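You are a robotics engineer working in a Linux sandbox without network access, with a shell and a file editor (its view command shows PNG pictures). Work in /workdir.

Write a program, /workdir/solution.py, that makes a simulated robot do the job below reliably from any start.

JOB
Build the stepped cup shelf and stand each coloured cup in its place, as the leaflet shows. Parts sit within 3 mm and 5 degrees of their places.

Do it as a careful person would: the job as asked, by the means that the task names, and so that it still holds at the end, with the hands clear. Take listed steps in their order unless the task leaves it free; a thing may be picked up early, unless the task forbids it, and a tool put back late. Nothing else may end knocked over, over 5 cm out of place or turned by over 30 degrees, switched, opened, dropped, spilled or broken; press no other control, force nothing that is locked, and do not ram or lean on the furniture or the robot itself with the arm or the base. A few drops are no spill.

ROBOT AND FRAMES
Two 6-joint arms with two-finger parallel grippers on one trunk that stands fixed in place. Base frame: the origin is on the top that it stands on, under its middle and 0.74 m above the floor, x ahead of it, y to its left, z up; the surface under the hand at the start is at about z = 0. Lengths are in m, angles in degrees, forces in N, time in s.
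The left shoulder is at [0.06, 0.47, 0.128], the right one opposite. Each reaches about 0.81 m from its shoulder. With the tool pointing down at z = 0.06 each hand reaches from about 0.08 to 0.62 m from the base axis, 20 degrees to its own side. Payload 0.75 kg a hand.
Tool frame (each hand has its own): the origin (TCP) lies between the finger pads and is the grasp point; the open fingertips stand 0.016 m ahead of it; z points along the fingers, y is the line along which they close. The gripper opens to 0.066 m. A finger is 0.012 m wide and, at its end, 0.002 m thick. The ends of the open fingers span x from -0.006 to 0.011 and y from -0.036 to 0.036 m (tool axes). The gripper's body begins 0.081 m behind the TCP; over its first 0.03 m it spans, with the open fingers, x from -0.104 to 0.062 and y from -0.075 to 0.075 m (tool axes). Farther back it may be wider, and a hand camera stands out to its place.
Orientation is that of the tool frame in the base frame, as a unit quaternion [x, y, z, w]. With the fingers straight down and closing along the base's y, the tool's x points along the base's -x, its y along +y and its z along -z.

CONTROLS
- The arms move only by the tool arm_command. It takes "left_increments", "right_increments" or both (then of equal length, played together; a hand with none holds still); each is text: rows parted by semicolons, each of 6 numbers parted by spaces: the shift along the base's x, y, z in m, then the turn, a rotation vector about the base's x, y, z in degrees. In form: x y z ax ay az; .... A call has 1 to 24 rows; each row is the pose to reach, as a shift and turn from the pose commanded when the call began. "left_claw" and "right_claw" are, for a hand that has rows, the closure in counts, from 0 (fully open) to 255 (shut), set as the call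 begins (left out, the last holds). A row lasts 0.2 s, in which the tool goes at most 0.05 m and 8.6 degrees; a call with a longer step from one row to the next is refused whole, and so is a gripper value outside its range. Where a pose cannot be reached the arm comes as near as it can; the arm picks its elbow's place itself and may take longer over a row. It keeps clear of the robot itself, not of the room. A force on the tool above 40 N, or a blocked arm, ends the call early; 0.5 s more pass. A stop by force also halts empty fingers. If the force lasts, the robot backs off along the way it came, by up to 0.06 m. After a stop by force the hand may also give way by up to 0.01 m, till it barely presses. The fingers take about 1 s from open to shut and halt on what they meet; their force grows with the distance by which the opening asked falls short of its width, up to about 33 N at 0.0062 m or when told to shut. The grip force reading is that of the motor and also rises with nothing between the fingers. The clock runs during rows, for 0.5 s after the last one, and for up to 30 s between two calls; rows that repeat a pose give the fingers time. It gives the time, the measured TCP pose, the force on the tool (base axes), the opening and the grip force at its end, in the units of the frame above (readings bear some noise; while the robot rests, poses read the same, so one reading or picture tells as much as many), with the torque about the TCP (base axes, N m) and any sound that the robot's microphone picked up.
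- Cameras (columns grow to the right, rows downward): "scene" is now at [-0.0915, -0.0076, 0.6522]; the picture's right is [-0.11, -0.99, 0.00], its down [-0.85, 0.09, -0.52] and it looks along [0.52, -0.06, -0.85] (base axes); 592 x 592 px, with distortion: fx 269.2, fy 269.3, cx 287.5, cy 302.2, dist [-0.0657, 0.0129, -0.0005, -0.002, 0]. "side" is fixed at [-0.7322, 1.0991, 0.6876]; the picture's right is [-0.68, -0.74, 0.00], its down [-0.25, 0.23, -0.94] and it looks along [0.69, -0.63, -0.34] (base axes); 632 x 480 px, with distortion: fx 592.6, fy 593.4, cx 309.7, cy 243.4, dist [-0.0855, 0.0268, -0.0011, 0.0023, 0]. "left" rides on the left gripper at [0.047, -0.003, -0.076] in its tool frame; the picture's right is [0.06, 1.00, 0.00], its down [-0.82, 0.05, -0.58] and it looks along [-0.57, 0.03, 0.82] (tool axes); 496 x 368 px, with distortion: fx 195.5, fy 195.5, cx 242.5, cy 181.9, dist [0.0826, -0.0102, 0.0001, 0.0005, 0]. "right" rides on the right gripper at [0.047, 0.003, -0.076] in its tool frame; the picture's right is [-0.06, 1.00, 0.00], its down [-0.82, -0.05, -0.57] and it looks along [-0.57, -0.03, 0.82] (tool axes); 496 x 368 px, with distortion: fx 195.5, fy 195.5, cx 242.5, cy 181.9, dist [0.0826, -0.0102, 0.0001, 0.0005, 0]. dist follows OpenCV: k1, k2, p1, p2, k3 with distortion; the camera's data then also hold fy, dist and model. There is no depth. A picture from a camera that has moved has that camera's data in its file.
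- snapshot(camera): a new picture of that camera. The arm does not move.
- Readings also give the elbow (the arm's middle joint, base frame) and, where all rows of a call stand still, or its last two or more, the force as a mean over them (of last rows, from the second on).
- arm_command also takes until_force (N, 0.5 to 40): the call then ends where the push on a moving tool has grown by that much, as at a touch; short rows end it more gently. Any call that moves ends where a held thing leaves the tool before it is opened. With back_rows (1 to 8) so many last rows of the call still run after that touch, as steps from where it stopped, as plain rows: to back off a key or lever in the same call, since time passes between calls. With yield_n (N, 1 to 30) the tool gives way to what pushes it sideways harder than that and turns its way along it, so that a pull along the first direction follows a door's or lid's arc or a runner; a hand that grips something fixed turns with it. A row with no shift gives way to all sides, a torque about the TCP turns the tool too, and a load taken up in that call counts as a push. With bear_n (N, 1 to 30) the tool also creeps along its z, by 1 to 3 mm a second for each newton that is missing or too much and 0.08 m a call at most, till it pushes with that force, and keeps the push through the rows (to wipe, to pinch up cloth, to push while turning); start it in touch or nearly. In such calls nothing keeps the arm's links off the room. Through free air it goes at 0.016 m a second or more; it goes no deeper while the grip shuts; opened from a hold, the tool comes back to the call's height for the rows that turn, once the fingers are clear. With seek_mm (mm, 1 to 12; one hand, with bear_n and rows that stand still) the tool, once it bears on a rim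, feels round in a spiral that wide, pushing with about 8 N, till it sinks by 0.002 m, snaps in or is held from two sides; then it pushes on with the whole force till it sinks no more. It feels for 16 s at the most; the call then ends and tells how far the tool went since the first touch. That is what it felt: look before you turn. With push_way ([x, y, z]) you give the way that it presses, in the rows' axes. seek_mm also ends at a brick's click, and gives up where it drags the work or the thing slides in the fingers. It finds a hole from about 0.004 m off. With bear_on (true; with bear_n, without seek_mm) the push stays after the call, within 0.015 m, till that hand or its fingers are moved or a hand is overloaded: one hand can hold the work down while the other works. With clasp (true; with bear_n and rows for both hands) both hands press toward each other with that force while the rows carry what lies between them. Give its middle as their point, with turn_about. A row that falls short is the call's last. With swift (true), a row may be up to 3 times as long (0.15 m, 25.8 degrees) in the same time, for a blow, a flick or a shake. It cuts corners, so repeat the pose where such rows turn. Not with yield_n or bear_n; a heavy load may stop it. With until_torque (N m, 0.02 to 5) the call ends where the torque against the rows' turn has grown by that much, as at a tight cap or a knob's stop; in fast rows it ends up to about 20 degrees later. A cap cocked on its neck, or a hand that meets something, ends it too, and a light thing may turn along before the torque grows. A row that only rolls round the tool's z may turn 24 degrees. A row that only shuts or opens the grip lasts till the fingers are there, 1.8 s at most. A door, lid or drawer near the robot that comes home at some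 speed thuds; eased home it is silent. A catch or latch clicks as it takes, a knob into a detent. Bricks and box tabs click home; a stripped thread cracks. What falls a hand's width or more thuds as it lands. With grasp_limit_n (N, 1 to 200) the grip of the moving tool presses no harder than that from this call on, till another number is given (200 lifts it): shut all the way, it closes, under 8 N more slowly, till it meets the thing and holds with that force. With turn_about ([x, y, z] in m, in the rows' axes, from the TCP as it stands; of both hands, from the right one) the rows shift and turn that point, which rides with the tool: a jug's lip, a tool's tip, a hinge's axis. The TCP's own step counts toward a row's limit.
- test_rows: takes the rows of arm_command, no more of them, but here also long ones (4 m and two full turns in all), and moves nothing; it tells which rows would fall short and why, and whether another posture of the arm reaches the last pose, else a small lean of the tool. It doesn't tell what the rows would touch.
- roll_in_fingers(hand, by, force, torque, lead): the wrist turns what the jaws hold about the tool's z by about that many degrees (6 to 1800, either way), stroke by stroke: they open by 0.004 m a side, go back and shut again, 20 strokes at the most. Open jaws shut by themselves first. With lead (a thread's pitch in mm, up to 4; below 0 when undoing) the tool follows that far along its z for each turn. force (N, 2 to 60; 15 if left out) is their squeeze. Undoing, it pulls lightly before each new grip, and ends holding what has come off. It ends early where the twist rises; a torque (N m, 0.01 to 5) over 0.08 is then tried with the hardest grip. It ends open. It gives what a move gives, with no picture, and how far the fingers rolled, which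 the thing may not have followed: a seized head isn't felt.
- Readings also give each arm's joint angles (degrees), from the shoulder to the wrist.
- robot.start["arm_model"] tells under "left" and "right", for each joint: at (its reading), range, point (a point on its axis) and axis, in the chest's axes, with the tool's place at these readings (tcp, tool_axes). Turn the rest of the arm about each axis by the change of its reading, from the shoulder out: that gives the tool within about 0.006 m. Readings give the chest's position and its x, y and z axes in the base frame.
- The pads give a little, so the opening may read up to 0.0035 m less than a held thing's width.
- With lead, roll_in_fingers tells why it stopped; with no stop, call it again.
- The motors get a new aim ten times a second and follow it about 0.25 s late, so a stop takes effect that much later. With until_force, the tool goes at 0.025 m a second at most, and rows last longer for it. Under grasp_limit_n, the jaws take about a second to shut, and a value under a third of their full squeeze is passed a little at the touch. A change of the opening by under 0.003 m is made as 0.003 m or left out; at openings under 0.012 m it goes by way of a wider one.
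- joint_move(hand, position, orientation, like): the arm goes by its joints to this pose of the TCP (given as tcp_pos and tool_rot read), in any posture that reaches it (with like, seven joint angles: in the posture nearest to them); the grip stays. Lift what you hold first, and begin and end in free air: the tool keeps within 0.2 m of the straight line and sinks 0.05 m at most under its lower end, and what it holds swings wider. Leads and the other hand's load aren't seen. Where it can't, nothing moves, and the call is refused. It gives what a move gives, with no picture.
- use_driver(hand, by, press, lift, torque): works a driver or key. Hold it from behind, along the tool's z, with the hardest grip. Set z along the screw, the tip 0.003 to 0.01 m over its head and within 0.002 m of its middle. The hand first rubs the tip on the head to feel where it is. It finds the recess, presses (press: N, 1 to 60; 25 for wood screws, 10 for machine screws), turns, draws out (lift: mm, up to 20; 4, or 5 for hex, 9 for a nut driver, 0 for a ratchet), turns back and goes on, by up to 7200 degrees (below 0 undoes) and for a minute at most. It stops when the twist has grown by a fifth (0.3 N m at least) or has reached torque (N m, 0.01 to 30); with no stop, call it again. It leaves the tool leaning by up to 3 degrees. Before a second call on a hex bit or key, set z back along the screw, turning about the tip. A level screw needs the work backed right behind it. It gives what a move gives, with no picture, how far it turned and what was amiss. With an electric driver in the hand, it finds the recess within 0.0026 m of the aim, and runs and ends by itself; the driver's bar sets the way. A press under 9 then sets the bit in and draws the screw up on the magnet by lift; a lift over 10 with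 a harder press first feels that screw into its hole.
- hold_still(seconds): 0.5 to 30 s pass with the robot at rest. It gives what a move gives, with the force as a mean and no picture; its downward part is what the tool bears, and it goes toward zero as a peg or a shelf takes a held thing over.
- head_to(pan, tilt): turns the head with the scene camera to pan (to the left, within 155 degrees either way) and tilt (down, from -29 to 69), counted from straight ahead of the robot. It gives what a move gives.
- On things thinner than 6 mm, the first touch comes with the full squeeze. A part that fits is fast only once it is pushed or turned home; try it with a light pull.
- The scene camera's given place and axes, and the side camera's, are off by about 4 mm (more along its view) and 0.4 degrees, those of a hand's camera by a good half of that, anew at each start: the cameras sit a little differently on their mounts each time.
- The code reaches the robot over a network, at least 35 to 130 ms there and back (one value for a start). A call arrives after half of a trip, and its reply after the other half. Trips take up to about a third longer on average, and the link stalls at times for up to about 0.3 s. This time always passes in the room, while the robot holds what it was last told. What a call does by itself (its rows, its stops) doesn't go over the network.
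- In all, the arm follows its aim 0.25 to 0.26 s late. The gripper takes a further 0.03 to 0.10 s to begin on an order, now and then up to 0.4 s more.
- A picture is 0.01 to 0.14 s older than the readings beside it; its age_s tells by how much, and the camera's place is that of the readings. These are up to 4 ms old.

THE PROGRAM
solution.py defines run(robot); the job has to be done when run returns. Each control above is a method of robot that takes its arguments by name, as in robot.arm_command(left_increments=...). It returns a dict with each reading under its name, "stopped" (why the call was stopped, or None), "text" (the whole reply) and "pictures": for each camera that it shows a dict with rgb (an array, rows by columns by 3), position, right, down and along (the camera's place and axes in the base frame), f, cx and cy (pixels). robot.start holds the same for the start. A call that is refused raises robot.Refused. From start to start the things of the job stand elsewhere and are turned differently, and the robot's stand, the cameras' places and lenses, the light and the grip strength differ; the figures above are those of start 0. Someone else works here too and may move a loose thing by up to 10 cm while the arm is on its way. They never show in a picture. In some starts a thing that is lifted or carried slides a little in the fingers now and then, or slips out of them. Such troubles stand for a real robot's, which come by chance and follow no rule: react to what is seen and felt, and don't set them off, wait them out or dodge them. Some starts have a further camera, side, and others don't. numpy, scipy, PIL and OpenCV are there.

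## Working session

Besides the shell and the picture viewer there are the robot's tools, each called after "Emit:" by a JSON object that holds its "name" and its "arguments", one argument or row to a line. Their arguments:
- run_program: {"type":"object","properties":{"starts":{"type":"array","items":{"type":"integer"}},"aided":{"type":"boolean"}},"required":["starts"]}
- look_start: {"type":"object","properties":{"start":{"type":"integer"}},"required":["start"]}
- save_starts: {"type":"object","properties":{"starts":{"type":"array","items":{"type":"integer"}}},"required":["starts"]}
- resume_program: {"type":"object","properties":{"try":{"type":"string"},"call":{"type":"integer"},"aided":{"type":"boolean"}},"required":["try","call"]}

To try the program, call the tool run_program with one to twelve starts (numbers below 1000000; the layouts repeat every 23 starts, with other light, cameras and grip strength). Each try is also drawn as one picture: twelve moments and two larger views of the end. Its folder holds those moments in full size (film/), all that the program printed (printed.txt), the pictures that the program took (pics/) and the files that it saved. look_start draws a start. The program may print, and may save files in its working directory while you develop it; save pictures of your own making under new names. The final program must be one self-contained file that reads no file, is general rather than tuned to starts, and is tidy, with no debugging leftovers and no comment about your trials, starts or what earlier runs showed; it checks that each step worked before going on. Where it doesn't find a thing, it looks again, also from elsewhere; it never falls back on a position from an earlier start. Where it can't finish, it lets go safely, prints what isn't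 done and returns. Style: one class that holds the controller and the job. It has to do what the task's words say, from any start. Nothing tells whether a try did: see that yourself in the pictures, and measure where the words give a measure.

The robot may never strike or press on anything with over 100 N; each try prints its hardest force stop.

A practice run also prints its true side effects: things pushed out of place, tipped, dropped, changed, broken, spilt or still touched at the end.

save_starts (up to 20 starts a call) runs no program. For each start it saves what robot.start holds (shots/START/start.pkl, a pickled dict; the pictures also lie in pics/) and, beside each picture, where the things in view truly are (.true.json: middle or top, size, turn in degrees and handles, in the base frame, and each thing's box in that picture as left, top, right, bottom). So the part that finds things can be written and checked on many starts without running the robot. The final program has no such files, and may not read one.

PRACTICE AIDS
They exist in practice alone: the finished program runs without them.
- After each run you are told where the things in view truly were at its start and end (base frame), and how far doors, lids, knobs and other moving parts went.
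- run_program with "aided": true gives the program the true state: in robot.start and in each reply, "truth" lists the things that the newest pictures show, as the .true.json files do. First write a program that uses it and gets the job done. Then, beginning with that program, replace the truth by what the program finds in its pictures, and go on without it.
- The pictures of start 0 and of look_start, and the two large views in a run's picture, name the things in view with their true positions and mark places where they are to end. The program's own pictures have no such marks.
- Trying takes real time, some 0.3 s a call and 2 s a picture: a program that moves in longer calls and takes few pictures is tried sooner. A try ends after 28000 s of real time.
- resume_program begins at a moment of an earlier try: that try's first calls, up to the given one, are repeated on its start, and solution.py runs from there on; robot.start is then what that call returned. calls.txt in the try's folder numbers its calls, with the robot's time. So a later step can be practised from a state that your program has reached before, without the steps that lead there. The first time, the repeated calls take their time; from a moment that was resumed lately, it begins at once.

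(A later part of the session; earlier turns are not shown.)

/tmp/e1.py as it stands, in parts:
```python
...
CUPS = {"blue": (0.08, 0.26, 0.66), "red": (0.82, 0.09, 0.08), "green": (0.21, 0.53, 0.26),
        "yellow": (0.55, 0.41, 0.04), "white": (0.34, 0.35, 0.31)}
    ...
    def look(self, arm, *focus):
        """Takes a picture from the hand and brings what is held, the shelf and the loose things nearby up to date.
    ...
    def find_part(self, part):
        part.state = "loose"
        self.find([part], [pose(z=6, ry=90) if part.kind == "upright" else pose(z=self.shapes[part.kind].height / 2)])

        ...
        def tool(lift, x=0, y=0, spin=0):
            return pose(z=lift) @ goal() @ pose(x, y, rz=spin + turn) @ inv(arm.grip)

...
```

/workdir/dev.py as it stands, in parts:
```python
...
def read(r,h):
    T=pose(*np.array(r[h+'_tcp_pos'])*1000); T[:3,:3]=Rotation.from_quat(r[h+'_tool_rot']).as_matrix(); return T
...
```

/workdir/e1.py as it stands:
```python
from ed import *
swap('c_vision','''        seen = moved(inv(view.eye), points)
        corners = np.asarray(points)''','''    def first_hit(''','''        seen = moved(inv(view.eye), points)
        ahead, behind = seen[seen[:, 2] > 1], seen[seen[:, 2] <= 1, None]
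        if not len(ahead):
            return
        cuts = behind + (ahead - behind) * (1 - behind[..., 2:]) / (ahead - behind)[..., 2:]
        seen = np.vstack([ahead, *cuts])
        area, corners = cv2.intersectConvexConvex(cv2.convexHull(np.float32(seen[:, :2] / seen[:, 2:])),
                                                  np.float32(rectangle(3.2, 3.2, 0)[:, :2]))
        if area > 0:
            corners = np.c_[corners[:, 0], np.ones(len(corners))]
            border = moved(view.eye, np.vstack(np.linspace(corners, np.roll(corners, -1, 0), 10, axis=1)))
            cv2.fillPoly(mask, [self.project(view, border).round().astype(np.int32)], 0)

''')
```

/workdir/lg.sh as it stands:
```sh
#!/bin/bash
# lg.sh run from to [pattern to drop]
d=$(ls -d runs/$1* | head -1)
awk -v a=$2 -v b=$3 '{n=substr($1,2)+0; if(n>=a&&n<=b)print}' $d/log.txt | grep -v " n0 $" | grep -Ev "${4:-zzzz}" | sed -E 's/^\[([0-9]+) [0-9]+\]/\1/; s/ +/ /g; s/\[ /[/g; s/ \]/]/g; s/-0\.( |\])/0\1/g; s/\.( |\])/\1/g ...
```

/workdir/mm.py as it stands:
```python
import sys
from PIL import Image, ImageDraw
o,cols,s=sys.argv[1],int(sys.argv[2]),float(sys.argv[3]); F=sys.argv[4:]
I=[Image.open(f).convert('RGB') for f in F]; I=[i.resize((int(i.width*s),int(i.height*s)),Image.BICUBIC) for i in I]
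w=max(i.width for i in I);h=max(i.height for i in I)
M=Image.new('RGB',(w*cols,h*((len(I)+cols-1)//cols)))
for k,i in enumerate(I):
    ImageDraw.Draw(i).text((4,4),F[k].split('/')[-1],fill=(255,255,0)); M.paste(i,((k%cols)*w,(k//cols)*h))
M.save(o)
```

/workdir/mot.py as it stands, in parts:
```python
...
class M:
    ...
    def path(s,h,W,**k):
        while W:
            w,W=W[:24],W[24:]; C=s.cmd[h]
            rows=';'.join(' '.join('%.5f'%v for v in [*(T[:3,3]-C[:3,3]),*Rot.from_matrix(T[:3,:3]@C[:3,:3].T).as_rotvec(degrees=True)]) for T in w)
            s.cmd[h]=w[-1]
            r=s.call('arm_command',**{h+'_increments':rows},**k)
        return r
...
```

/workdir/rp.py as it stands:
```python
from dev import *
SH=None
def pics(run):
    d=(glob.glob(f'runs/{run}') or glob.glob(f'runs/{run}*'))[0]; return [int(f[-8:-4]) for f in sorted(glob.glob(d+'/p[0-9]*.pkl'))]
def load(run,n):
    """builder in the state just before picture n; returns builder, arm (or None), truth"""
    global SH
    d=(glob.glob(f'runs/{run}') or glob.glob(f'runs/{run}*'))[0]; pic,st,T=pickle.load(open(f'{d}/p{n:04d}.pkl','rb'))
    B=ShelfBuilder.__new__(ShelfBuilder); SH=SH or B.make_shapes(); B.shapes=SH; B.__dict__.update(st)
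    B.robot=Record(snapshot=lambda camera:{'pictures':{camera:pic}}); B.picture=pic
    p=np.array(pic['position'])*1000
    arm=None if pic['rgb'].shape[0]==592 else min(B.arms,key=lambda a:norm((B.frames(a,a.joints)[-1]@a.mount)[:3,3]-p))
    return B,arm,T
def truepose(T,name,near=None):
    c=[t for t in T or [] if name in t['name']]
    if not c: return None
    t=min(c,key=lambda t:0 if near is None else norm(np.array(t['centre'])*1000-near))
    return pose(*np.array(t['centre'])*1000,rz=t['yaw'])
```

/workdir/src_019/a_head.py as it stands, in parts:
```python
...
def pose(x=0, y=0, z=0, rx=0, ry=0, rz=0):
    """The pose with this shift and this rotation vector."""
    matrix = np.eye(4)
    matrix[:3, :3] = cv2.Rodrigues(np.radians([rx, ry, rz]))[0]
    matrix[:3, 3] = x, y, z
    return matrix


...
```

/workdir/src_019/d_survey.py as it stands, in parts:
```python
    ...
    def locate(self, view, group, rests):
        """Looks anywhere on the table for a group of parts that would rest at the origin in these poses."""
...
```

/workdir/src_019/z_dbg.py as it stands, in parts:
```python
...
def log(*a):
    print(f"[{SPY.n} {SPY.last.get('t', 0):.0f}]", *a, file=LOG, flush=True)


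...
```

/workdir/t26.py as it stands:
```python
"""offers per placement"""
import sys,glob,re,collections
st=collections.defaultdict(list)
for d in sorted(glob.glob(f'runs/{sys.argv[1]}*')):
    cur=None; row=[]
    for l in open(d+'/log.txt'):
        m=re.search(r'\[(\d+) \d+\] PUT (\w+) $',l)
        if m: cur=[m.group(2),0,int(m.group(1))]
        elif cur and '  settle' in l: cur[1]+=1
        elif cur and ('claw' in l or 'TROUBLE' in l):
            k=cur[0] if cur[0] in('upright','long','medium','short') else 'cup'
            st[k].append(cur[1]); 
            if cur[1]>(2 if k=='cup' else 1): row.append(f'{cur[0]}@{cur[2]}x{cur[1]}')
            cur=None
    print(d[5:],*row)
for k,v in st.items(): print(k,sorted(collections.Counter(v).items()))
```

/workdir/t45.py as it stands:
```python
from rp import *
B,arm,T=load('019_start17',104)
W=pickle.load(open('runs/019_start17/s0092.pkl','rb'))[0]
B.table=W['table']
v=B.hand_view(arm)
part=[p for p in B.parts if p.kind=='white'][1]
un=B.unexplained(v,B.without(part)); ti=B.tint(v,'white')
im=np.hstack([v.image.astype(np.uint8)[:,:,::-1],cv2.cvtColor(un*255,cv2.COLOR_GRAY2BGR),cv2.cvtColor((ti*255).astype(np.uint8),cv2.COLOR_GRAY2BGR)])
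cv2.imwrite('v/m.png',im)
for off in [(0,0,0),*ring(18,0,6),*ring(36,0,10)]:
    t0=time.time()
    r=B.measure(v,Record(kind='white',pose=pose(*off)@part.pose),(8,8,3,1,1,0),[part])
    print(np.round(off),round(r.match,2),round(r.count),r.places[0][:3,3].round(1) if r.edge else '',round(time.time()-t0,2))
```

View /workdir/v/m.png

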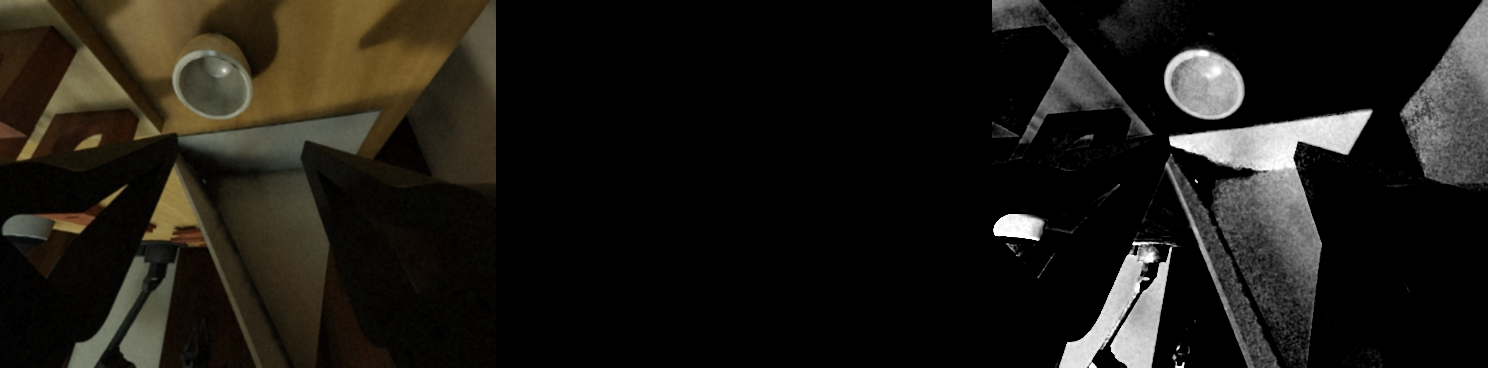

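```bash
cd /workdir && sed -i "s/swap('c_vision'/swap('c_vision.py'/" e1.py && python3 e1.py && cat > t46.py <<'E'
# locate() from close hand views with the part's belief displaced
from rp import *
tot=collections=None
import collections
res=collections.Counter()
for run in sys.argv[1:]:
    d=glob.glob(f'runs/{run}*')[0]
    W=pickle.load(open(sorted(glob.glob(d+'/s0*.pkl'))[0],'rb'))[0]
    L=open(d+'/log.txt').read().split('\n')
    ns=[];want=None
    for l in L:
        if ' PICK ' in l: want=l.split()[3]
        elif want and ' look ' in l: ns.append((int(l[1:].split()[0]),want)); want=None
    have=pics(os.path.basename(d))
    for n,kind in ns:
        if n not in have: continue
        B,arm,T=load(os.path.basename(d),n); B.table=W['table']
        v=B.look(arm)
        part=min([p for p in B.parts if p.kind==kind and p.state in('loose','racked')],key=lambda p:norm((p.pose-B.tool(arm))[:3,3]))
        if part.state=='racked': continue
        old=part.pose.copy(); B.overviews=lambda:[]
        try: B.find_part(part,v); e=norm((part.pose-old)[:3,3]); r='ok' if e<25 else 'wrong'
        except RuntimeError: r='none'; e=0
        res[kind in CUPS,r]+=1
        if r!='ok': print(os.path.basename(d),n,kind,r,round(e),B.note)
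print(res)
E
python3 t45.py >/dev/null; sed -i 's/^from rp import \*/from rp import *\nimport os/' t46.py; python3 t46.py 019_start9 019_start14 019_start16 019_start17 019_start19 019_start20
```

```text
019_start9 428 green none 0 []
019_start14 238 white none 0 []
019_start14 282 blue none 0 []
019_start14 425 green wrong 69 [(0.66, 0.69)]
019_start14 460 green none 0 []
019_start14 512 yellow none 0 [(0.31, 0.28)]
019_start14 694 white none 0 []
019_start16 62 medium wrong 26 [(0.77, 0.59), (0.76, 0.59)]
019_start16 637 red none 0 []
019_start16 720 white none 0 []
019_start19 433 long wrong 40 [(0.66, 0.47), (0.63, 0.47)]
019_start19 571 green none 0 []
019_start19 703 red wrong 61 [(0.66, 0.53)]
019_start19 731 red none 0 []
019_start20 345 green none 0 []
019_start20 389 yellow none 0 [(0.26, 0.28)]
019_start20 566 white none 0 []
Counter({(True, 'ok'): 49, (False, 'ok'): 21, (True, 'none'): 13, (True, 'wrong'): 2, (False, 'wrong'): 2})
```

View /workdir/v/m.png

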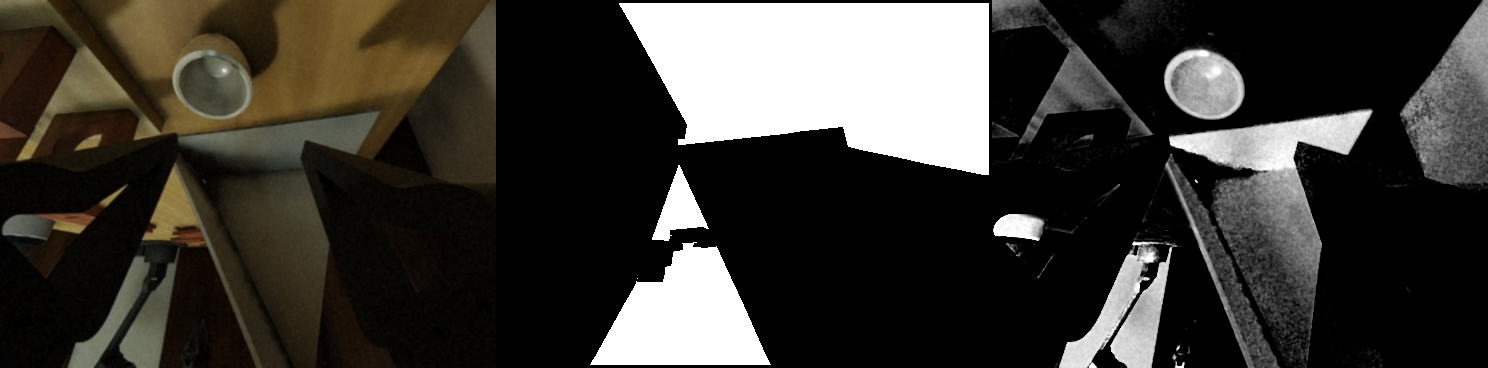

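```bash
cd /workdir && cat t29.py && python3 t29.py 019 && grep -h CHECK runs/019_start16/log.txt runs/019_start14/log.txt runs/019_start9/log.txt
```

```text
# cups: measured seat error vs truth (shelf frame)
import re
from rp import *
np.set_printoptions(precision=1,suppress=True,floatmode='fixed')
A=[]
for d in sorted(glob.glob(f'runs/{sys.argv[1]}*')):
    L=open(d+'/log.txt').read().split('\n'); out=[]
    for i,l in enumerate(L):
        m=re.match(r'\[(\d+) \d+\] SITS (blue|red|green|yellow|white) (\w+) \[(.*)\]',l)
        if not m: continue
        n=int(m[1]); est=np.array(m[4].split(),float)
        if not glob.glob(f"{d}/p{n:04d}.pkl"): continue
        B,arm,T=load(d[5:]+"/",n)
        if not T: continue
        part=min([p for p in B.parts if p.kind==m[2] and p.step is not None],key=lambda p:norm(p.pose[:3,3]-B.tool(arm)[:3,3]))
        # plinth truth averaged with the fine yaw estimate
        P=truepose(T,'plinth')
        c=truepose(T,'cup',part.pose[:3,3])
        if P is None or norm((c-part.pose)[:3,3])>12: continue
        P=pose(*P[:3,3],rz=heading(B.plinth.pose))
        e=moved(inv(P@B.seat(part.step)),c[:3,3]); A.append(np.r_[est[:2],e[:2]])
        out.append(f"{m[2][0]}{arm.name[0].upper()}{'' if m[3]=='True' else '!'} {est[0]:.1f},{est[1]:.1f}/{e[0]:.1f},{e[1]:.1f}")
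    print(d[9:],' | '.join(out))
A=np.array(A); print(len(A),'est mean',A[:,:2].mean(0),'sd',A[:,:2].std(0),'true mean',A[:,2:].mean(0),'sd',A[:,2:].std(0),'true-est',(A[:,2:]-A[:,:2]).mean(0),(A[:,2:]-A[:,:2]).std(0))
start14 wL! 1.9,0.3/2.0,0.9 | wR 0.8,1.3/0.1,1.9 | bL! 1.1,1.2/1.0,0.7 | bL 0.2,0.9/-0.0,0.8 | gL! 1.6,0.2/2.0,1.6 | gR -1.3,-0.2/-1.0,0.8 | yL! -2.6,1.1/-3.0,1.9 | yR -0.1,-0.3/-0.0,-0.1 | rL 0.0,0.6/0.1,2.9
start16 wL -0.7,0.3/-0.9,1.0 | bR 1.0,0.6/0.7,0.8 | gL -0.3,0.1/-1.0,1.8 | yL -0.4,0.7/-1.2,1.6 | rL! -0.2,1.5/-2.0,2.4 | rL 0.0,1.1/-1.0,2.5
start17 
start19 bL 1.1,-0.7/1.0,-0.7 | gL! 0.8,-1.6/1.0,-1.4 | gL -0.3,-1.1/0.0,-1.4 | yL -0.8,-0.2/-1.0,-0.4 | rL! -0.5,-2.0/-1.0,-3.3 | rL 0.6,-0.5/0.0,-1.3 | wL 0.1,-1.1/0.0,-1.5
start20 bL -0.7,0.9/-0.3,0.5 | gL! -1.4,1.2/-1.5,2.2 | gR 0.1,-0.8/0.3,-0.1 | yL! -0.5,2.1/0.0,2.2 | yR -0.7,-1.5/-0.3,-0.8 | rL -0.7,0.3/-0.6,1.1 | wL! -0.1,1.5/-0.1,1.4 | wL 0.3,-1.4/-0.3,-0.7
start9 wL 0.6,-0.7/1.0,-0.7 | bL -0.5,-0.9/-0.1,-2.1 | gL! 1.9,-1.0/2.0,-1.4 | gR -0.4,0.5/0.1,0.9 | yL 1.0,0.3/1.0,-0.5 | rL 0.5,-0.0/1.0,-0.3
36 est mean [0.0 0.1] sd [0.9 1.0] true mean [-0.1  0.4] sd [1.1 1.5] true-est [-0.1  0.3] [0.5 0.8]
[737 1081] CHECK upr[-1.1  1.4  0. ]t0 upr[-0.7  0.8  0. ]t0 upr[-0.1  0.7  0. ]t0 cup[ 0.7  1.  -0.3]t0 cup[-0.9  0.8 -0.3]t0 she[-1.1  0.9  0. ]t0 upr[-0.4  0.1  0. ]t0 upr[-1.1  1.3  0. ]t0 upr[-1.3  1.3  0. ]t0 cup[-1.2  1.5 -0.3]t0 cup[-1.   1.8 -0.3]t0 she[-1.1  0.9  0. ]t0 upr[-0.8  1.2  0. ]t0 upr[-1.4  0.7  0. ]t0 cup[-1.   2.8 -0.3]t0
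[719 1144] CHECK upr[0.1 1.1 0. ]t0 upr[-0.   0.9  0. ]t0 upr[0.  0.8 0. ]t0 cup[ 0.   1.1 -0.3]t0 cup[ 0.1  1.7 -0.3]t0 she[0. 1. 0.]t0 upr[-0.   0.5  0. ]t0 upr[0.  1.2 0. ]t0 upr[0.  1.3 0. ]t0 cup[-0.   0.2 -0.3]t0 cup[-1.   0.3 -0.3]t0 she[0. 1. 0.]t0 upr[0.  1.5 0. ]t0 upr[0.1 0.5 0. ]t0 cup[ 0.1  2.3 -0.3]t0
[623 998] CHECK upr[ 0.1 -0.4  0. ]t0 upr[-0.1 -0.6  0. ]t0 upr[-0.   0.2  0. ]t0 cup[-1.1 -1.7 -0.3]t0 cup[-0.  -1.  -0.3]t0 she[ 0. -0.  0.]t0 upr[-0.1  0.3  0. ]t0 upr[-0.  -0.7  0. ]t0 upr[-0.1 -1.5  0. ]t0 cup[ 1.  -0.2 -0.3]t0 cup[ 0.1  0.4 -0.3]t0 she[-0. -1.  0.]t0 upr[-0.  -0.8  0. ]t0 upr[ 0.1 -0.3  0. ]t0 cup[ 1.  -0.7 -0.3]t0
```

```bash
cd /workdir && cat t33.py && python3 t33.py 019 && python3 t26.py 019 && grep -h CHECK runs/019_start19/log.txt runs/019_start20/log.txt; grep -h CHECK runs/018*/log.txt | sed -E 's/t0//g; s/ +/ /g; s/ -?0\. ?\]/]/g; s/ -0.3\]/]/g' | cut -c1-260
```

```text
"""relative error (true - est) of the held part against the shelf at each look while putting; t33.py RUNS"""
import re
from rp import *
np.set_printoptions(precision=1,suppress=True,floatmode='fixed',linewidth=200)
SEATS=np.array([ShelfBuilder.seat(i)[:3,3] for i in range(len(STEPS))])
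def shelf_truth(T,est,yaw=None):
    P=truepose(T,'plinth')
    if P is None: return None,None
    if P[:2,0]@est[:2,0]<0: P=P@pose(rz=180)
    pts=[(np.zeros(2),P[:2,3])]
    for t in T:
        if 'upright' in t['name'] or 'board' in t['name']:
            c=np.array(t['centre'])*1000; l=moved(inv(P),c); s=SEATS[norm(SEATS-l,axis=1).argmin()]
            if norm(s-l)<4: pts.append((s[:2],c[:2]))
    a,b=np.array(pts).transpose(1,0,2); am,bm=a.mean(0),b.mean(0)
    good=np.ptp(a[:,0])>200
    if good:
        u=(a-am)[:,0]@(b-bm); yaw=np.degrees(np.arctan2(u[1],u[0]))
    elif yaw is None: yaw=heading(P)
    Q=pose(rz=yaw); Q[:2,3]=bm-Q[:2,:2]@am; Q[2,3]=12
    return Q,(yaw if good else None)
def looks(d):
    """(call, kind, first) of the looks between PUT into a seat and release"""
    cur=None
    for l in open(d+'/log.txt'):
        m=re.search(r'\] PUT (\w+) $',l)
        if m: cur=[m[1],0]
        elif cur and ('claw' in l or 'TROUBLE' in l): cur=None
        elif cur and '  look ' in l:
            yield int(l[1:].split()[0]),cur[0],cur[1]; cur[1]+=1
def rel(B,arm,T,yaw):
    Q,y=shelf_truth(T,B.plinth.pose,yaw); part=arm.held
    c=truepose(T,'cup' if part.kind in CUPS else 'upright' if part.kind=='upright' else part.kind,part.pose[:3,3])
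    if Q is None or c is None or norm((c-part.pose)[:3,3])>15: return None,y
    return moved(inv(Q),c[:3,3])-moved(inv(B.plinth.pose),part.pose[:3,3]),y
def cases(runs):
    for d in sorted(glob.glob(f'runs/{runs}*')):
        yaw=None
        for n,kind,k in list(looks(d))[::-1]:
            if not glob.glob(f'{d}/p{n:04d}.pkl'): continue
            B,arm,T=load(d[5:],n)
            if not T: continue
            Q,y=shelf_truth(T,B.plinth.pose,yaw); yaw=y if y is not None else yaw
            yield d[5:],n,kind,k,yaw
if __name__=='__main__':
    R={}
    for run,n,kind,k,yaw in cases(sys.argv[1]):
        if k>1: continue
        B,arm,T=load(run,n)
        try: B.look(arm,B.plinth)
        except RuntimeError: continue
        e,_=rel(B,arm,T,yaw)
        if e is None: continue
        key='cup' if kind in CUPS else kind+str(STEPS[arm.held.step][2])*(kind=='upright')
        R.setdefault((key,k),[]).append(e)
        if kind in BOARDS and k==0: print(run,n,kind,arm.name,e,'side %.0f'%moved(inv(B.plinth.pose),arm.held.pose[:3,3])[1])
    for key,v in sorted(R.items()): print(key,len(v),'mean',np.mean(v,0),'sd',np.std(v,0))
('cup', 0) 36 mean [-0.1 -0.1  0.3] sd [0.6 0.6 0.6]
('cup', 1) 36 mean [-0.1  0.1  0.4] sd [0.8 0.5 0.7]
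('long', 1) 5 mean [0.2 0.5 0.1] sd [0.5 1.0 0.7]
('medium', 1) 5 mean [-0.6 -0.2 -0.1] sd [0.9 0.6 0.5]
('upright0', 0) 15 mean [-0.1  0.0 -0.3] sd [0.6 0.5 0.5]
('upright0', 1) 15 mean [-0.1 -0.0 -0.3] sd [0.6 0.5 0.5]
('upright1', 0) 15 mean [ 0.3  0.3 -0.3] sd [0.7 0.7 0.5]
('upright1', 1) 15 mean [ 0.3  0.2 -0.3] sd [0.6 0.7 0.5]
('upright2', 0) 10 mean [-0.3 -0.1 -0.4] sd [0.2 0.7 0.3]
('upright2', 1) 10 mean [-0.3 -0.1 -0.4] sd [0.3 0.6 0.4]
019_start14 upright@109x4 upright@151x4 upright@346x2 upright@398x2 short@642x2
019_start16 upright@191x11 long@345x2 upright@390x2 upright@425x3
019_start17
019_start19 long@439x2 medium@616x2
019_start20 long@226x2
019_start9 upright@70x10 upright@300x2 upright@329x2
upright [(1, 30), (2, 5), (3, 1), (4, 2), (10, 1), (11, 1)]
cup [(1, 43)]
long [(1, 2), (2, 3)]
medium [(1, 4), (2, 1)]
short [(1, 4), (2, 1)]
[806 1081] CHECK upr[ 0.  -0.5  0. ]t0 upr[ 0.  -0.6  0. ]t0 upr[ 0.  -0.2  0. ]t0 cup[ 1.  -0.4 -0.3]t0 cup[ 0.  -1.3 -0.3]t0 she[0. 0. 0.]t0 upr[-0.   0.3  0. ]t0 upr[ 0. -0.  0.]t0 upr[ 0.  -0.4  0. ]t0 cup[-1.  -0.2 -0.3]t0 cup[ 0.  -1.7 -0.3]t0 she[ 0. -1.  0.]t0 upr[ 0.  -0.9  0. ]t0 upr[ 0.  -0.3  0. ]t0 cup[ 0.  -1.7 -0.3]t0
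[592 1017] CHECK upr[-0.3  0.9  0. ]t0 upr[-0.3  0.7  0. ]t0 upr[-0.1  0.   0. ]t0 cup[-0.3  1.2 -0.3]t0 cup[-0.3 -0.1 -0.3]t0 she[0.1 1.  0. ]t0 upr[0.4 0.3 0. ]t0 upr[0.  0.8 0. ]t0 upr[-0.4  0.9  0. ]t0 cup[-0.3 -0.4 -0.3]t0 cup[ 0.3 -0.6 -0.3]t0 she[-0.  0.  0.]t0 upr[ 0.1 -0.   0. ]t0 upr[-0.5  0.2  0. ]t0 cup[-0.6  0.5 -0.3]t0
[539 942] CHECK upr[-0. 0.2] upr[ 0. -0.1] upr[ 0. -0.2] cup[ 1. 0.4] cup[-1. 0.7] she[0. 0.] upr[-0. 0.1] upr[-0. 0.9] upr[-0. 0.4] cup[-0. 1.7] cup[-0. 1.5] she[-0. 1.] upr[-0. 0.8] upr[-0. 0.1] cup[-1. -0.6]
[620 1143] CHECK upr[0.3 0.3] upr[ 0.2 -0.5] upr[-0. 0.1] cup[-0.6 0.1] cup[-0.8 1.1] she[0. 0.] upr[ 0. -0.1] upr[-0.1 0.] upr[-0.1 -0.6] cup[-0.3 -0.5] cup[ 0.6 -1.] she[0. 0.] upr[ 0.2 -0.4] upr[-0.1 -0.7] cup[-0.5 -0.1]
[564 1008] CHECK upr[1.1 1.3] upr[1. 0.7] upr[1. 0.7] cup[ 1. -0.] cup[ 0. 0.8] she[1. 1.] upr[1. 0.2] upr[1. 1.2] upr[1. 1.1] cup[ 3. 0.] cup[ 3.1 1.3] she[1. 1.] upr[1. 0.5] upr[1.1 0.7] cup[ 2.1 1.4]
[531 1021] CHECK upr[0. 0.1] upr[-0. -0.1] upr[ 0. -0.6] cup[-1. -0.6] cup[ 1. -0.] she[0. 0.] upr[-0. -0.5] upr[ 0. -0.2] upr[-0. 0.3] cup[ 0. -0.9] cup[-1. 1.2] she[0. 0.] upr[ 0. -0.6] upr[ 0. -0.5] cup[ 1. 0.3]
[433 784] CHECK upr[-1. 1.] upr[-0. 1.2] upr[-0. 0.9] cup[-0. 0.9] cup[ 1. 0.1] she[-0. 1.] upr[-0. 0.8] upr[-1. 1.] upr[-1. 0.8] cup[-1. 0.9] cup[-1. 1.1] she[-1. 1.] upr[-1. 1.2] upr[-1. 0.8] cup[-2. 2.1]
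[154 476] CHECK upr[-278.8 202.4 -8. ] upr[-228.8 199.9 -8. ] upr[-178.7 197.3 -8. ] cup[ -8.9 -125.8 -24.3] cup[-371.4 161.6 -37. ] she[159.6 163.6 -34. ] upr[-128.7 194.7 -8. ] upr[-273.6 290.5 -8. ] upr[-224.5 287.9 -8. ] cup[-199.9 -10.9 -37. ] cup[-175.9 
[462 870] CHECK upr[-0.9 0.] upr[-0.3 0.5] upr[-0.1 0.1] cup[-0.4 0.4] cup[-0.8 -0.2] she[-1. 0.1] upr[-0.6 0.6] upr[-1.1 -0.1] upr[-1.5 0.2] cup[-1.3 -0.2] cup[ 0.4 0.3] she[-1. 0.1] upr[-0.3 0.7] upr[-0.5 0.4] cup[-1.5 1.5]
[179 348] CHECK upr[ 251.4 -154.7 -8. ] upr[ 201.4 -154.1 -8. ] upr[ 151.4 -153.5 -8. ] cup[ 160.6 -413.5 -37. ] cup[ 360. -116.7 -37. ] she[-170.6 -45.6 -34. ] upr[ 5.5 -61.4 1.7]t6 upr[ 250.1 -242.7 -8. ] upr[ 200.1 -242.1 -8. ] cup[ 3.9 -212.5 -24.3] cup[ 1
[638 1177] CHECK upr[-1. 0.2] upr[-0.8 0.2] upr[-0.3 0.1] cup[-0.9 -0.9] cup[-1.4 0.7] she[-1. 0.1] upr[-0.2 -0.1] upr[-1.1 0.2] upr[-0.8 0.1] cup[-2.5 -0.6] cup[-1.5 -0.6] she[-1. 0.1] upr[-0.8 0.4] upr[-1. 0.1] cup[-1.6 -1.6]
[511 949] CHECK upr[0.1 1.9] upr[-0. 1.1] upr[0. 0.8] cup[-1. 1.3] cup[-2. 1.4] she[0. 1.] upr[-0. 0.7] upr[-1. 1.3] upr[-1. 1.5] cup[-0. 0.3] cup[ 0.1 1.2] she[-1. 1.] upr[-1. 1.5] upr[0.1 1.3] cup[ 0.1 1.2]
[595 1106] CHECK upr[1. 0.] upr[ 1. -0.7] upr[ 1. -0.2] cup[-0.1 -1.7] cup[ 0.9 -1.7] she[ 1. -0.] upr[ 0.9] upr[ 1. -0.8] upr[ 1. -0.6] cup[ 1. 0.2] cup[ 1. -0.8] she[ 1. -0.] upr[ 1. -0.1] upr[ 1. -0.6] cup[ 2. -0.9]
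```

```bash
cd /workdir && ./lg.sh 019_start9 62 140 "fit (white|blue|green|red|yellow|upright [2-8]|short|long|medium)|plinth true" | head -120
```

```text
63 ===== build_in 0 cpu 15
63 PICK upright left lean 10 cost 0.26 [344.4 163.6 44.1]
65 travel left [345.2 164.7 110.4] room 20
66 fit plinth 1 m0.44 n190 [0.1 -3.9 -0.1 -0.3 -0.2 0]
66 look left shelf True d15 off [-1.1 0.5 0 2.1 -0.6 0.8 0.9 -0.7 -1.2 -0.2 0.2 0] w65.9
66 fit upright 1 m0.53 n151 [-0.1 0 0.2 0.1 0 0.1]
67 settle 1 [0.4 -1.6]
68 follow 1 miss [0.5 -1.4] F [0.7 -0.8 2.6]
69 claw (0, 200) w56.9 f 29.6
70 follow 1 miss [0.8 -2.2] F [0.5 0.2 -3.6]
70 PUT upright 
72 travel left [185.6 159.4 112.6] room 30
74 fit upright 1 m0.43 n220 [-0.7 0.1 -0.3 0.1 0 -0.1]
74 fit upright 1 m0.43 n223 [-0.6 0.1 -0.3 0.1 0 -0.1]
74 fit upright 1 m0.43 n223 [-0.7 0.1 7.7 0.1 0 -0.1]
74 fit upright 1 m0.23 n233 [-1.3 0 18.5 -0.1 1.8 0]
74 fit upright 1 m0.19 n196 [-0.8 0.1 9.8 0.1 -0.2 0.1]
74 fit plinth 1 m0.55 n255 [1.5 0.7 -0.8 0.1 -0.4 -0.1]
74 look left shelf True d8 off [-1.1 0.4 0.1 2.2 -0.7 0.7 1.2 -0.8 -1.7 -0.2 0.1 0] w56.9
74 held true-est [0.2 1.4 -0.4] yaw 92/-88.2 tilt 1/0.4
76 fit upright 1 m0.43 n220 [0.1 0 0 0 -0.1 -0.1]
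76 fit upright 1 m0.43 n220 [0 0 0 0 -0.1 -0.1]
76 fit upright 1 m0.43 n224 [0 0.1 8 0 -0.1 -0.1]
76 fit upright 1 m0.43 n219 [-0.1 0.1 16 0.1 -0.1 -0.1]
76 fit upright 1 m0.20 n180 [-0.2 0.1 9.7 0 0.3 0]
76 fit plinth 1 m0.46 n296 [0.3 -0.8 0.6 -0.4 0.2 0]
76 look left shelf True d9 off [-1 0.4 0.2 2 -0.8 0.8 1.3 -0.7 -1.2 -0.3 0.1 0] w56.9
76 held true-est [0.3 1.7 -0.4] yaw 92/-88.3 tilt 1/0.3
78 settle 2 [0.2 -0.9]
79 follow 1 miss [4.9 7.1] F [-0.9 2 17.9]
81 fit upright 1 m0.42 n238 [-0.7 0 0.7 -0.4 5.9 0.2]
81 fit upright 1 m0.42 n241 [-0.7 0 0.6 -0.4 6 0.3]
81 fit upright 1 m0.42 n238 [-0.6 0 8.7 -0.4 5.9 0.3]
81 fit upright 1 m0.21 n214 [-1.3 0 8.4 -0.5 4.2 0.3]
81 fit upright 1 m0.20 n197 [-2.8 0 7.4 -0.2 7.5 0.1]
81 fit plinth 1 m0.54 n249 [0.2 1.1 -1.4 0 -0.4 0]
81 look left shelf True d9 off [-1 0.4 0.1 2 -0.7 0.8 1.3 -0.8 -1.5 -0.2 0.1 0] w56.9
81 held true-est [0.6 1.7 -0.5] yaw 93/-87.3 tilt 6/5.8
83 fit upright 1 m0.43 n234 [-0.1 0 -0.1 0 0.2 0]
83 fit upright 1 m0.43 n234 [-0.1 0 -0.1 0 0.2 0]
83 fit upright 1 m0.44 n233 [0 0 7.9 0 0.2 0]
83 fit upright 1 m0.43 n237 [0 0.1 15.9 0 0.2 0]
83 fit upright 1 m0.22 n186 [-0.6 0 6.2 0 2.6 0.1]
83 fit plinth 1 m0.47 n299 [0.4 -0.4 0 -0.5 0.1 0.1]
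83 look left shelf True d6 off [-1 0.4 0.3 2 -0.9 0.9 1.3 -0.8 -1.6 -0.3 0.1 0] w56.9
83 held true-est [1 1.2 0] yaw 92/-88.0 tilt 1/0.3
85 settle 2 [0.5 -0.2]
86 follow 1 miss [6 6.8] F [-1.6 1.6 18]
88 fit upright 1 m0.45 n241 [-0.5 0 1 -0.3 6.2 0.1]
88 fit plinth 1 m0.53 n258 [0.3 1 -1.5 0.1 -0.4 0]
88 look left shelf True d10 off [-1 0.4 0.2 2 -0.8 0.9 1.3 -0.8 -1.9 -0.3 0.2 0] w56.9
88 held true-est [1.1 1.6 -0.9] yaw 92/-88.0 tilt 6/5.7
90 fit upright 1 m0.47 n248 [-0.1 0 -0.1 -0.1 0.6 0.1]
90 fit plinth 1 m0.43 n310 [0.4 -0.3 0.3 -0.5 0 0.1]
90 look left shelf True d8 off [-1 0.4 0.3 1.9 -1 1 1.3 -0.8 -2.1 -0.3 0.2 0] w56.9
90 held true-est [0.8 1.3 -0.6] yaw 92/-88.1 tilt 1/0.3
94 settle 4 [0.6 1]
95 follow 1 miss [6.4 6.9] F [-1.5 2.8 15.9]
97 fit upright 1 m0.46 n217 [-0.4 0 0.6 0 5.2 0.2]
97 fit plinth 1 m0.52 n260 [0.4 1.2 -0.1 0.3 -1.1 0.2]
97 look left shelf True d21 off [-0.9 0.5 0.2 1.9 -1 1 1.2 -0.8 -2.4 -0.3 0.2 0] w56.9
97 held true-est [0.7 1.1 -0.1] yaw 92/-88.1 tilt 5/4.7
99 fit upright 1 m0.47 n217 [-0.1 0 0 0 0.3 0.1]
99 fit plinth 1 m0.46 n281 [0.1 -0.3 2.7 -0.5 -0.9 0.1]
99 look left shelf True d11 off [-0.9 0.5 0.3 1.9 -1 1.1 1.2 -0.8 -2.5 -0.3 0.3 0] w56.9
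99 held true-est [1.9 1.5 -0.7] yaw 92/-88.1 tilt 1/0.6
104 settle 5 [0.4 -0.4]
105 follow 1 miss [6.6 7] F [-3.2 2.5 16.2]
107 fit upright 1 m0.46 n215 [-0.3 0 0.5 0 4.5 0.2]
107 fit plinth 1 m0.44 n198 [-2 0.1 -0.3 -0.1 0.5 0]
107 look left shelf True d12 off [-0.9 0.5 0.3 1.9 -1.1 1.1 1.1 -0.8 -2.2 -0.3 0.3 0] w56.9
107 held true-est [1 1 -0.3] yaw 93/-87.3 tilt 4/4.1
109 fit upright 1 m0.46 n213 [0 0 0 0 0.1 0.1]
109 fit plinth 1 m0.43 n291 [1.5 1 2.5 -0.3 -1.2 0.2]
109 look left shelf True d21 off [-1 0.4 0.5 2 -1.3 1.1 0.8 -0.9 -2.9 -0.3 0.3 0] w56.9
109 held true-est [2.1 1.3 0.3] yaw 93/-87.6 tilt 0/0.5
114 settle 5 [0.4 -1.4]
115 follow 1 miss [5.4 6.8] F [-1.4 2.7 15.1]
117 fit upright 1 m0.47 n215 [-0.3 0 0.3 0 2.5 0.1]
117 fit plinth 1 m0.65 n160 [-1.6 -0.1 -0.5 -0.4 0.3 -0.1]
117 look left shelf True d8 off [-1 0.4 0.5 2 -1.3 1.1 0.7 -0.9 -2.8 -0.3 0.3 0] w56.9
117 held true-est [2.2 1.4 -0.5] yaw 92/-87.7 tilt 2/2.1
119 fit upright 1 m0.47 n215 [0 0 0 0 0 0.1]
119 fit plinth 1 m0.35 n258 [0.8 0.7 -0.7 -0.2 0.1 0.1]
119 look left shelf True d6 off [-1 0.4 0.6 2 -1.4 1.1 0.6 -1 -3 -0.3 0.4 0] w56.9
119 held true-est [3.3 0.7 0] yaw 92/-88.0 tilt 0/0.2
121 settle 2 [0.7 1.2]
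122 follow 1 miss [4.5 6.7] F [-0.8 3 13]
124 fit upright 1 m0.44 n260 [-0.2 0 0.4 0.2 3.7 0.1]
124 fit upright 1 m0.44 n260 [-0.2 0 0.4 0.3 3.9 0.2]
124 fit upright 1 m0.44 n257 [-0.2 0 8.4 0.2 3.8 0.2]
124 fit upright 1 m0.21 n214 [-0.7 0.1 8.4 0 4.3 0.1]
124 fit upright 1 m0.17 n219 [-1.6 0.2 -0.8 0 2.5 0.2]
124 fit plinth 1 m0.62 n137 [-1.3 -0.3 -0.8 -0.4 0.3 -0.1]
124 look left shelf True d6 off [-1 0.3 0.6 2 -1.5 1.2 0.4 -1.1 -3 -0.3 0.4 0] w56.9
124 held true-est [2.8 1.1 0] yaw 92/-88.0 tilt 3/3.4
126 fit upright 1 m0.45 n257 [0 0 0 0.2 0.1 0]
126 fit plinth 1 m0.41 n210 [-1.1 0.3 -1.3 -0.1 0.2 0.1]
126 look left shelf True d13 off [-1 0.4 0.4 2 -1.2 1.2 0.4 -1.1 -2.8 -0.4 0.3 0] w56.9
126 held true-est [2.6 1.5 -1] yaw 92/-88.3 tilt 0/0.4
132 settle 6 [0.7 1.6]
133 follow 1 miss [5.2 7] F [-0.3 3.6 14.6]
135 fit upright 1 m0.46 n238 [-0.1 0 0.3 0 3 0.1]
135 fit plinth 1 m0.72 n103 [-0.2 0.2 -0.2 -0.2 0.2 -0.2]
135 look left shelf True d2 off [-1 0.4 0.4 2 -1.2 1.2 0.5 -1.2 -2.7 -0.4 0.3 0] w56.9
135 held true-est [2.1 1.3 -0.8] yaw 92/-87.7 tilt 2/2.5
137 fit upright 1 m0.48 n240 [0 0 0 0 0 0]
137 fit plinth 1 m0.43 n196 [-0.5 -0.4 -0.7 -0.1 0.2 0.1]
137 look left shelf True d5 off [-0.9 0.4 0.4 2 -1.2 1.2 0.5 -1.1 -2.6 -0.4 0.3 0.1] w56.9
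137 held true-est [2.3 1.3 -0.5] yaw 92/-88.2 tilt 1/0.5
```

```bash
cd /workdir && ./lg.sh 019_start9 30 175 | grep -E "true-est|follow|SITS|=====" | paste -sd' ' | sed 's/ \([0-9]* plinth\)/\n\1/g' | cut -c1-230; echo;  ./lg.sh 019_start16 185 300 | grep -E "true-est|follow|SITS|=====" | paste -sd' ' | sed 's/ \([0-9]* plinth\)/\n\1/g' | cut -c1-230; python3 mm.py v/m.png 2 0.8 runs/019_start9/o0076.jpg runs/019_start9/o0081.jpg runs/019_start16/o0195.jpg runs/019_start16/o0197.jpg
```

```text
30 follow 1 miss [0.7 0.2] F [0.4 0.1 2.7] 32 follow 12 miss [6.7 0.7] F [4.6 -7.4 -2.9] 35 follow 1 miss [0.8 -1.2] F [0.3 -0.9 -3.5] 39 ===== slide_plinth cpu 11 39 ===== make_room cpu 11 63 ===== build_in 0 cpu 15
66 plinth true-est [-0.6 2.8 0 0] 68 follow 1 miss [0.5 -1.4] F [0.7 -0.8 2.6] 70 follow 1 miss [0.8 -2.2] F [0.5 0.2 -3.6]
74 plinth true-est [-0.8 2.5 0 0.1] 74 held true-est [0.2 1.4 -0.4] yaw 92/-88.2 tilt 1/0.4
76 plinth true-est [-0.7 3.1 0 0] 76 held true-est [0.3 1.7 -0.4] yaw 92/-88.3 tilt 1/0.3 79 follow 1 miss [4.9 7.1] F [-0.9 2 17.9]
81 plinth true-est [-0.6 2.6 0 0.1] 81 held true-est [0.6 1.7 -0.5] yaw 93/-87.3 tilt 6/5.8
83 plinth true-est [-0.6 2.9 0 0] 83 held true-est [1 1.2 0] yaw 92/-88.0 tilt 1/0.3 86 follow 1 miss [6 6.8] F [-1.6 1.6 18]
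88 plinth true-est [-0.6 2.5 0 0] 88 held true-est [1.1 1.6 -0.9] yaw 92/-88.0 tilt 6/5.7
90 plinth true-est [-0.6 2.6 0 -0.1] 90 held true-est [0.8 1.3 -0.6] yaw 92/-88.1 tilt 1/0.3 95 follow 1 miss [6.4 6.9] F [-1.5 2.8 15.9]
97 plinth true-est [-0.7 2.1 0 0] 97 held true-est [0.7 1.1 -0.1] yaw 92/-88.1 tilt 5/4.7
99 plinth true-est [-0.5 2.2 0 -0.1] 99 held true-est [1.9 1.5 -0.7] yaw 92/-88.1 tilt 1/0.6 105 follow 1 miss [6.6 7] F [-3.2 2.5 16.2]
107 plinth true-est [0.7 2.3 0 -0.1] 107 held true-est [1 1 -0.3] yaw 93/-87.3 tilt 4/4.1
109 plinth true-est [0.7 1.8 0 -0.2] 109 held true-est [2.1 1.3 0.3] yaw 93/-87.6 tilt 0/0.5 115 follow 1 miss [5.4 6.8] F [-1.4 2.7 15.1]
117 plinth true-est [1.6 1.7 0 -0.2] 117 held true-est [2.2 1.4 -0.5] yaw 92/-87.7 tilt 2/2.1
119 plinth true-est [1.5 1.4 0 -0.2] 119 held true-est [3.3 0.7 0] yaw 92/-88.0 tilt 0/0.2 122 follow 1 miss [4.5 6.7] F [-0.8 3 13]
124 plinth true-est [2.2 1.3 0 -0.2] 124 held true-est [2.8 1.1 0] yaw 92/-88.0 tilt 3/3.4
126 plinth true-est [2.2 1.4 0 -0.1] 126 held true-est [2.6 1.5 -1] yaw 92/-88.3 tilt 0/0.4 133 follow 1 miss [5.2 7] F [-0.3 3.6 14.6]
135 plinth true-est [2.3 1.1 0 -0.1] 135 held true-est [2.1 1.3 -0.8] yaw 92/-87.7 tilt 2/2.5
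137 plinth true-est [2.2 1.3 0 -0.2] 137 held true-est [2.3 1.3 -0.5] yaw 92/-88.2 tilt 1/0.5 143 follow 1 miss [5.6 7] F [-1.4 4.5 13.4]
145 plinth true-est [2 1.2 0 -0.1] 145 held true-est [1.9 1.2 -0.1] yaw 92/-87.8 tilt 3/2.4
147 plinth true-est [2 1.3 0 -0.2] 147 held true-est [2.5 1.4 -0.3] yaw 92/-88.0 tilt 0/0.3 153 follow 1 miss [4.3 6.8] F [-2.7 3.1 13.1]
155 plinth true-est [2 1.2 0 -0.2] 155 held true-est [2.3 1.4 -0.4] yaw 92/-88.1 tilt 1/1.5
157 plinth true-est [2.1 1.4 0 -0.2] 157 held true-est [2.2 1 0.4] yaw 92/-88.1 tilt 0/0.8 167 follow 1 miss [1.9 0.4] F [1.3 -1.5 3.1] 168 follow 1 miss [1.9 1.6] F [1.2 2.1 5] 170 follow 1 miss [1.8 0.9] F [0.5 0.3 -3.4]
171 plinth true-est [2 1.4 0 -0.2] 171 SITS upright True [-0.1 -0.2 1 0 -0.3] 171 ===== build_in 1 cpu 23
175 plinth true-est [1.3 2 0 -0.1]

189 follow 1 miss [1.3 -1.1] F [1.1 -0.2 2.1] 191 follow 1 miss [0.8 -1.1] F [0.8 -0.7 -4.7]
194 plinth true-est [0.1 1.2 0 0.8] 194 held true-est [-1 3 -0.7] yaw -94/-94.9 tilt 1/0.5
196 plinth true-est [0.4 0.9 0 0.7] 196 held true-est [-0.9 2.8 -1] yaw -94/-94.2 tilt 0/0.1 199 follow 1 miss [5.6 8.2] F [-2.5 3.2 19.9]
201 plinth true-est [0.2 1.4 0 0.7] 201 held true-est [-0.9 3.1 -0.8] yaw -94/-94.2 tilt 6/6.2
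203 plinth true-est [0.2 0.9 0 0.6] 203 held true-est [-1.3 2.5 0] yaw -94/-94.6 tilt 0/0.6 205 follow 1 miss [6.4 7.2] F [-3.4 3.2 18.7]
207 plinth true-est [-0.2 1.5 0 0.7] 207 held true-est [-0.7 3 -1] yaw -94/-94.1 tilt 6/5.4
209 plinth true-est [-0.2 1.2 0 0.6] 209 held true-est [-2 2.1 0] yaw -94/-94.3 tilt 1/0.6 213 follow 1 miss [5.1 7.5] F [-3.1 4.8 17.6]
215 plinth true-est [-1.6 1 0 0.7] 215 held true-est [-2.4 2.9 -0.1] yaw -94/-94.6 tilt 3/3.0
217 plinth true-est [-3 0.4 0 0.6] 217 held true-est [-3.8 1.9 0.7] yaw -94/-94.8 tilt 0/1.0 220 follow 1 miss [5.3 6.2] F [-2.1 2.7 17]
222 plinth true-est [-3.5 0.4 0 0.9] 222 held true-est [-2.9 2.1 0.2] yaw -94/-94.3 tilt 3/3.9
224 plinth true-est [-3.6 1 0 0.5] 224 held true-est [-4.7 1.7 0] yaw -95/-94.9 tilt 1/0.4 228 follow 1 miss [4.7 6.9] F [-3.2 6.5 17.3]
230 plinth true-est [-4.2 1 0 0.6] 230 held true-est [-3.2 3 0] yaw -94/-94.2 tilt 2/3.3
232 plinth true-est [-4.3 1.4 0 0.4] 232 held true-est [-5.5 1.8 0.5] yaw -94/-94.6 tilt 1/0.5 237 follow 1 miss [4.4 6.9] F [-2.8 5.6 17]
239 plinth true-est [-5.5 1.6 0 0.4] 239 held true-est [-4.8 2.8 -0.1] yaw -94/-94.2 tilt 3/3.9
241 plinth true-est [-4.3 1.6 0 0.2] 241 held true-est [-5.6 2.1 -0.7] yaw -95/-94.6 tilt 1/0.6 247 follow 1 miss [5.3 7.4] F [-2.3 4.3 16.8]
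249 plinth true-est [-5.5 2.1 0 0.3] 249 held true-est [-5 2.1 -1.1] yaw -94/-93.9 tilt 3/4.3
251 plinth true-est [-5.5 2.1 0 0.3] 251 held true-est [-5.7 1.6 0.4] yaw -94/-94.2 tilt 1/0.8 259 follow 1 miss [4.8 6.6] F [-3.1 3.3 16.2]
261 plinth true-est [-5.7 1.8 0 0.3] 261 held true-est [-5.1 2.1 -1.1] yaw -94/-94.1 tilt 2/3.1
263 plinth true-est [-5.3 1.7 0 0.3] 263 held true-est [-5.2 1.6 -0.5] yaw -95/-94.7 tilt 2/0.3 266 follow 1 miss [5.2 7.2] F [-5.9 5.8 18.8]
268 plinth true-est [-5.4 1.9 0 0.3] 268 held true-est [-4.7 2.6 -1.2] yaw -94/-93.9 tilt 1/2.6
270 plinth true-est [-5 1.9 0 0.3] 270 held true-est [-5.2 2.1 -0.5] yaw -94/-94.3 tilt 1/0.1 273 follow 1 miss [4.4 7.1] F [-2 4 15]
275 plinth true-est [-5.1 2.4 0 0.3] 275 held true-est [-4.7 3.2 -0.2] yaw -94/-94.3 tilt 4/4.2
277 plinth true-est [-4.5 2.5 0 0.2] 277 held true-est [-4.2 2.9 0] yaw -94/-94.4 tilt 0/0.9 280 follow 1 miss [1.2 -1.1] F [-0.1 0.5 2.8] 281 follow 1 miss [1.7 1.9] F [-3.5 5.7 9.5] 283 follow 1 miss [0.7 1.8] F [-0.4 -0.7 -4.5]
284 plinth true-est [-3.7 2.8 0 0.2] 284 SITS upright True [0.6 -0.6 0.5 0 -0.1] 284 ===== build_in 3 cpu 44
288 plinth true-est [-3.7 2.8 0 0.2] 294 follow 1 miss [0.1 0.3] F [0.8 0.4 1.3] 296 follow 1 miss [1.2 2.7] F [-0.4 -0.5 -3]
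300 plinth true-est [-2.2 3 0 0.4] 300 held true-est [-3.8 3.6 0.1] yaw 122/55.8 tilt 0/0.6Traceback (most recent call last):
  File "/workdir/mm.py", line 4, in <module>
    I=[Image.open(f).convert('RGB') for f in F]; I=[i.resize((int(i.width*s),int(i.height*s)),Image.BICUBIC) for i in I]
       ~~~~~~~~~~^^^
    fp = builtins.open(filename, "rb")
FileNotFoundError: [Errno 2] No such file or directory: 'runs/019_start16/o0195.jpg'
```

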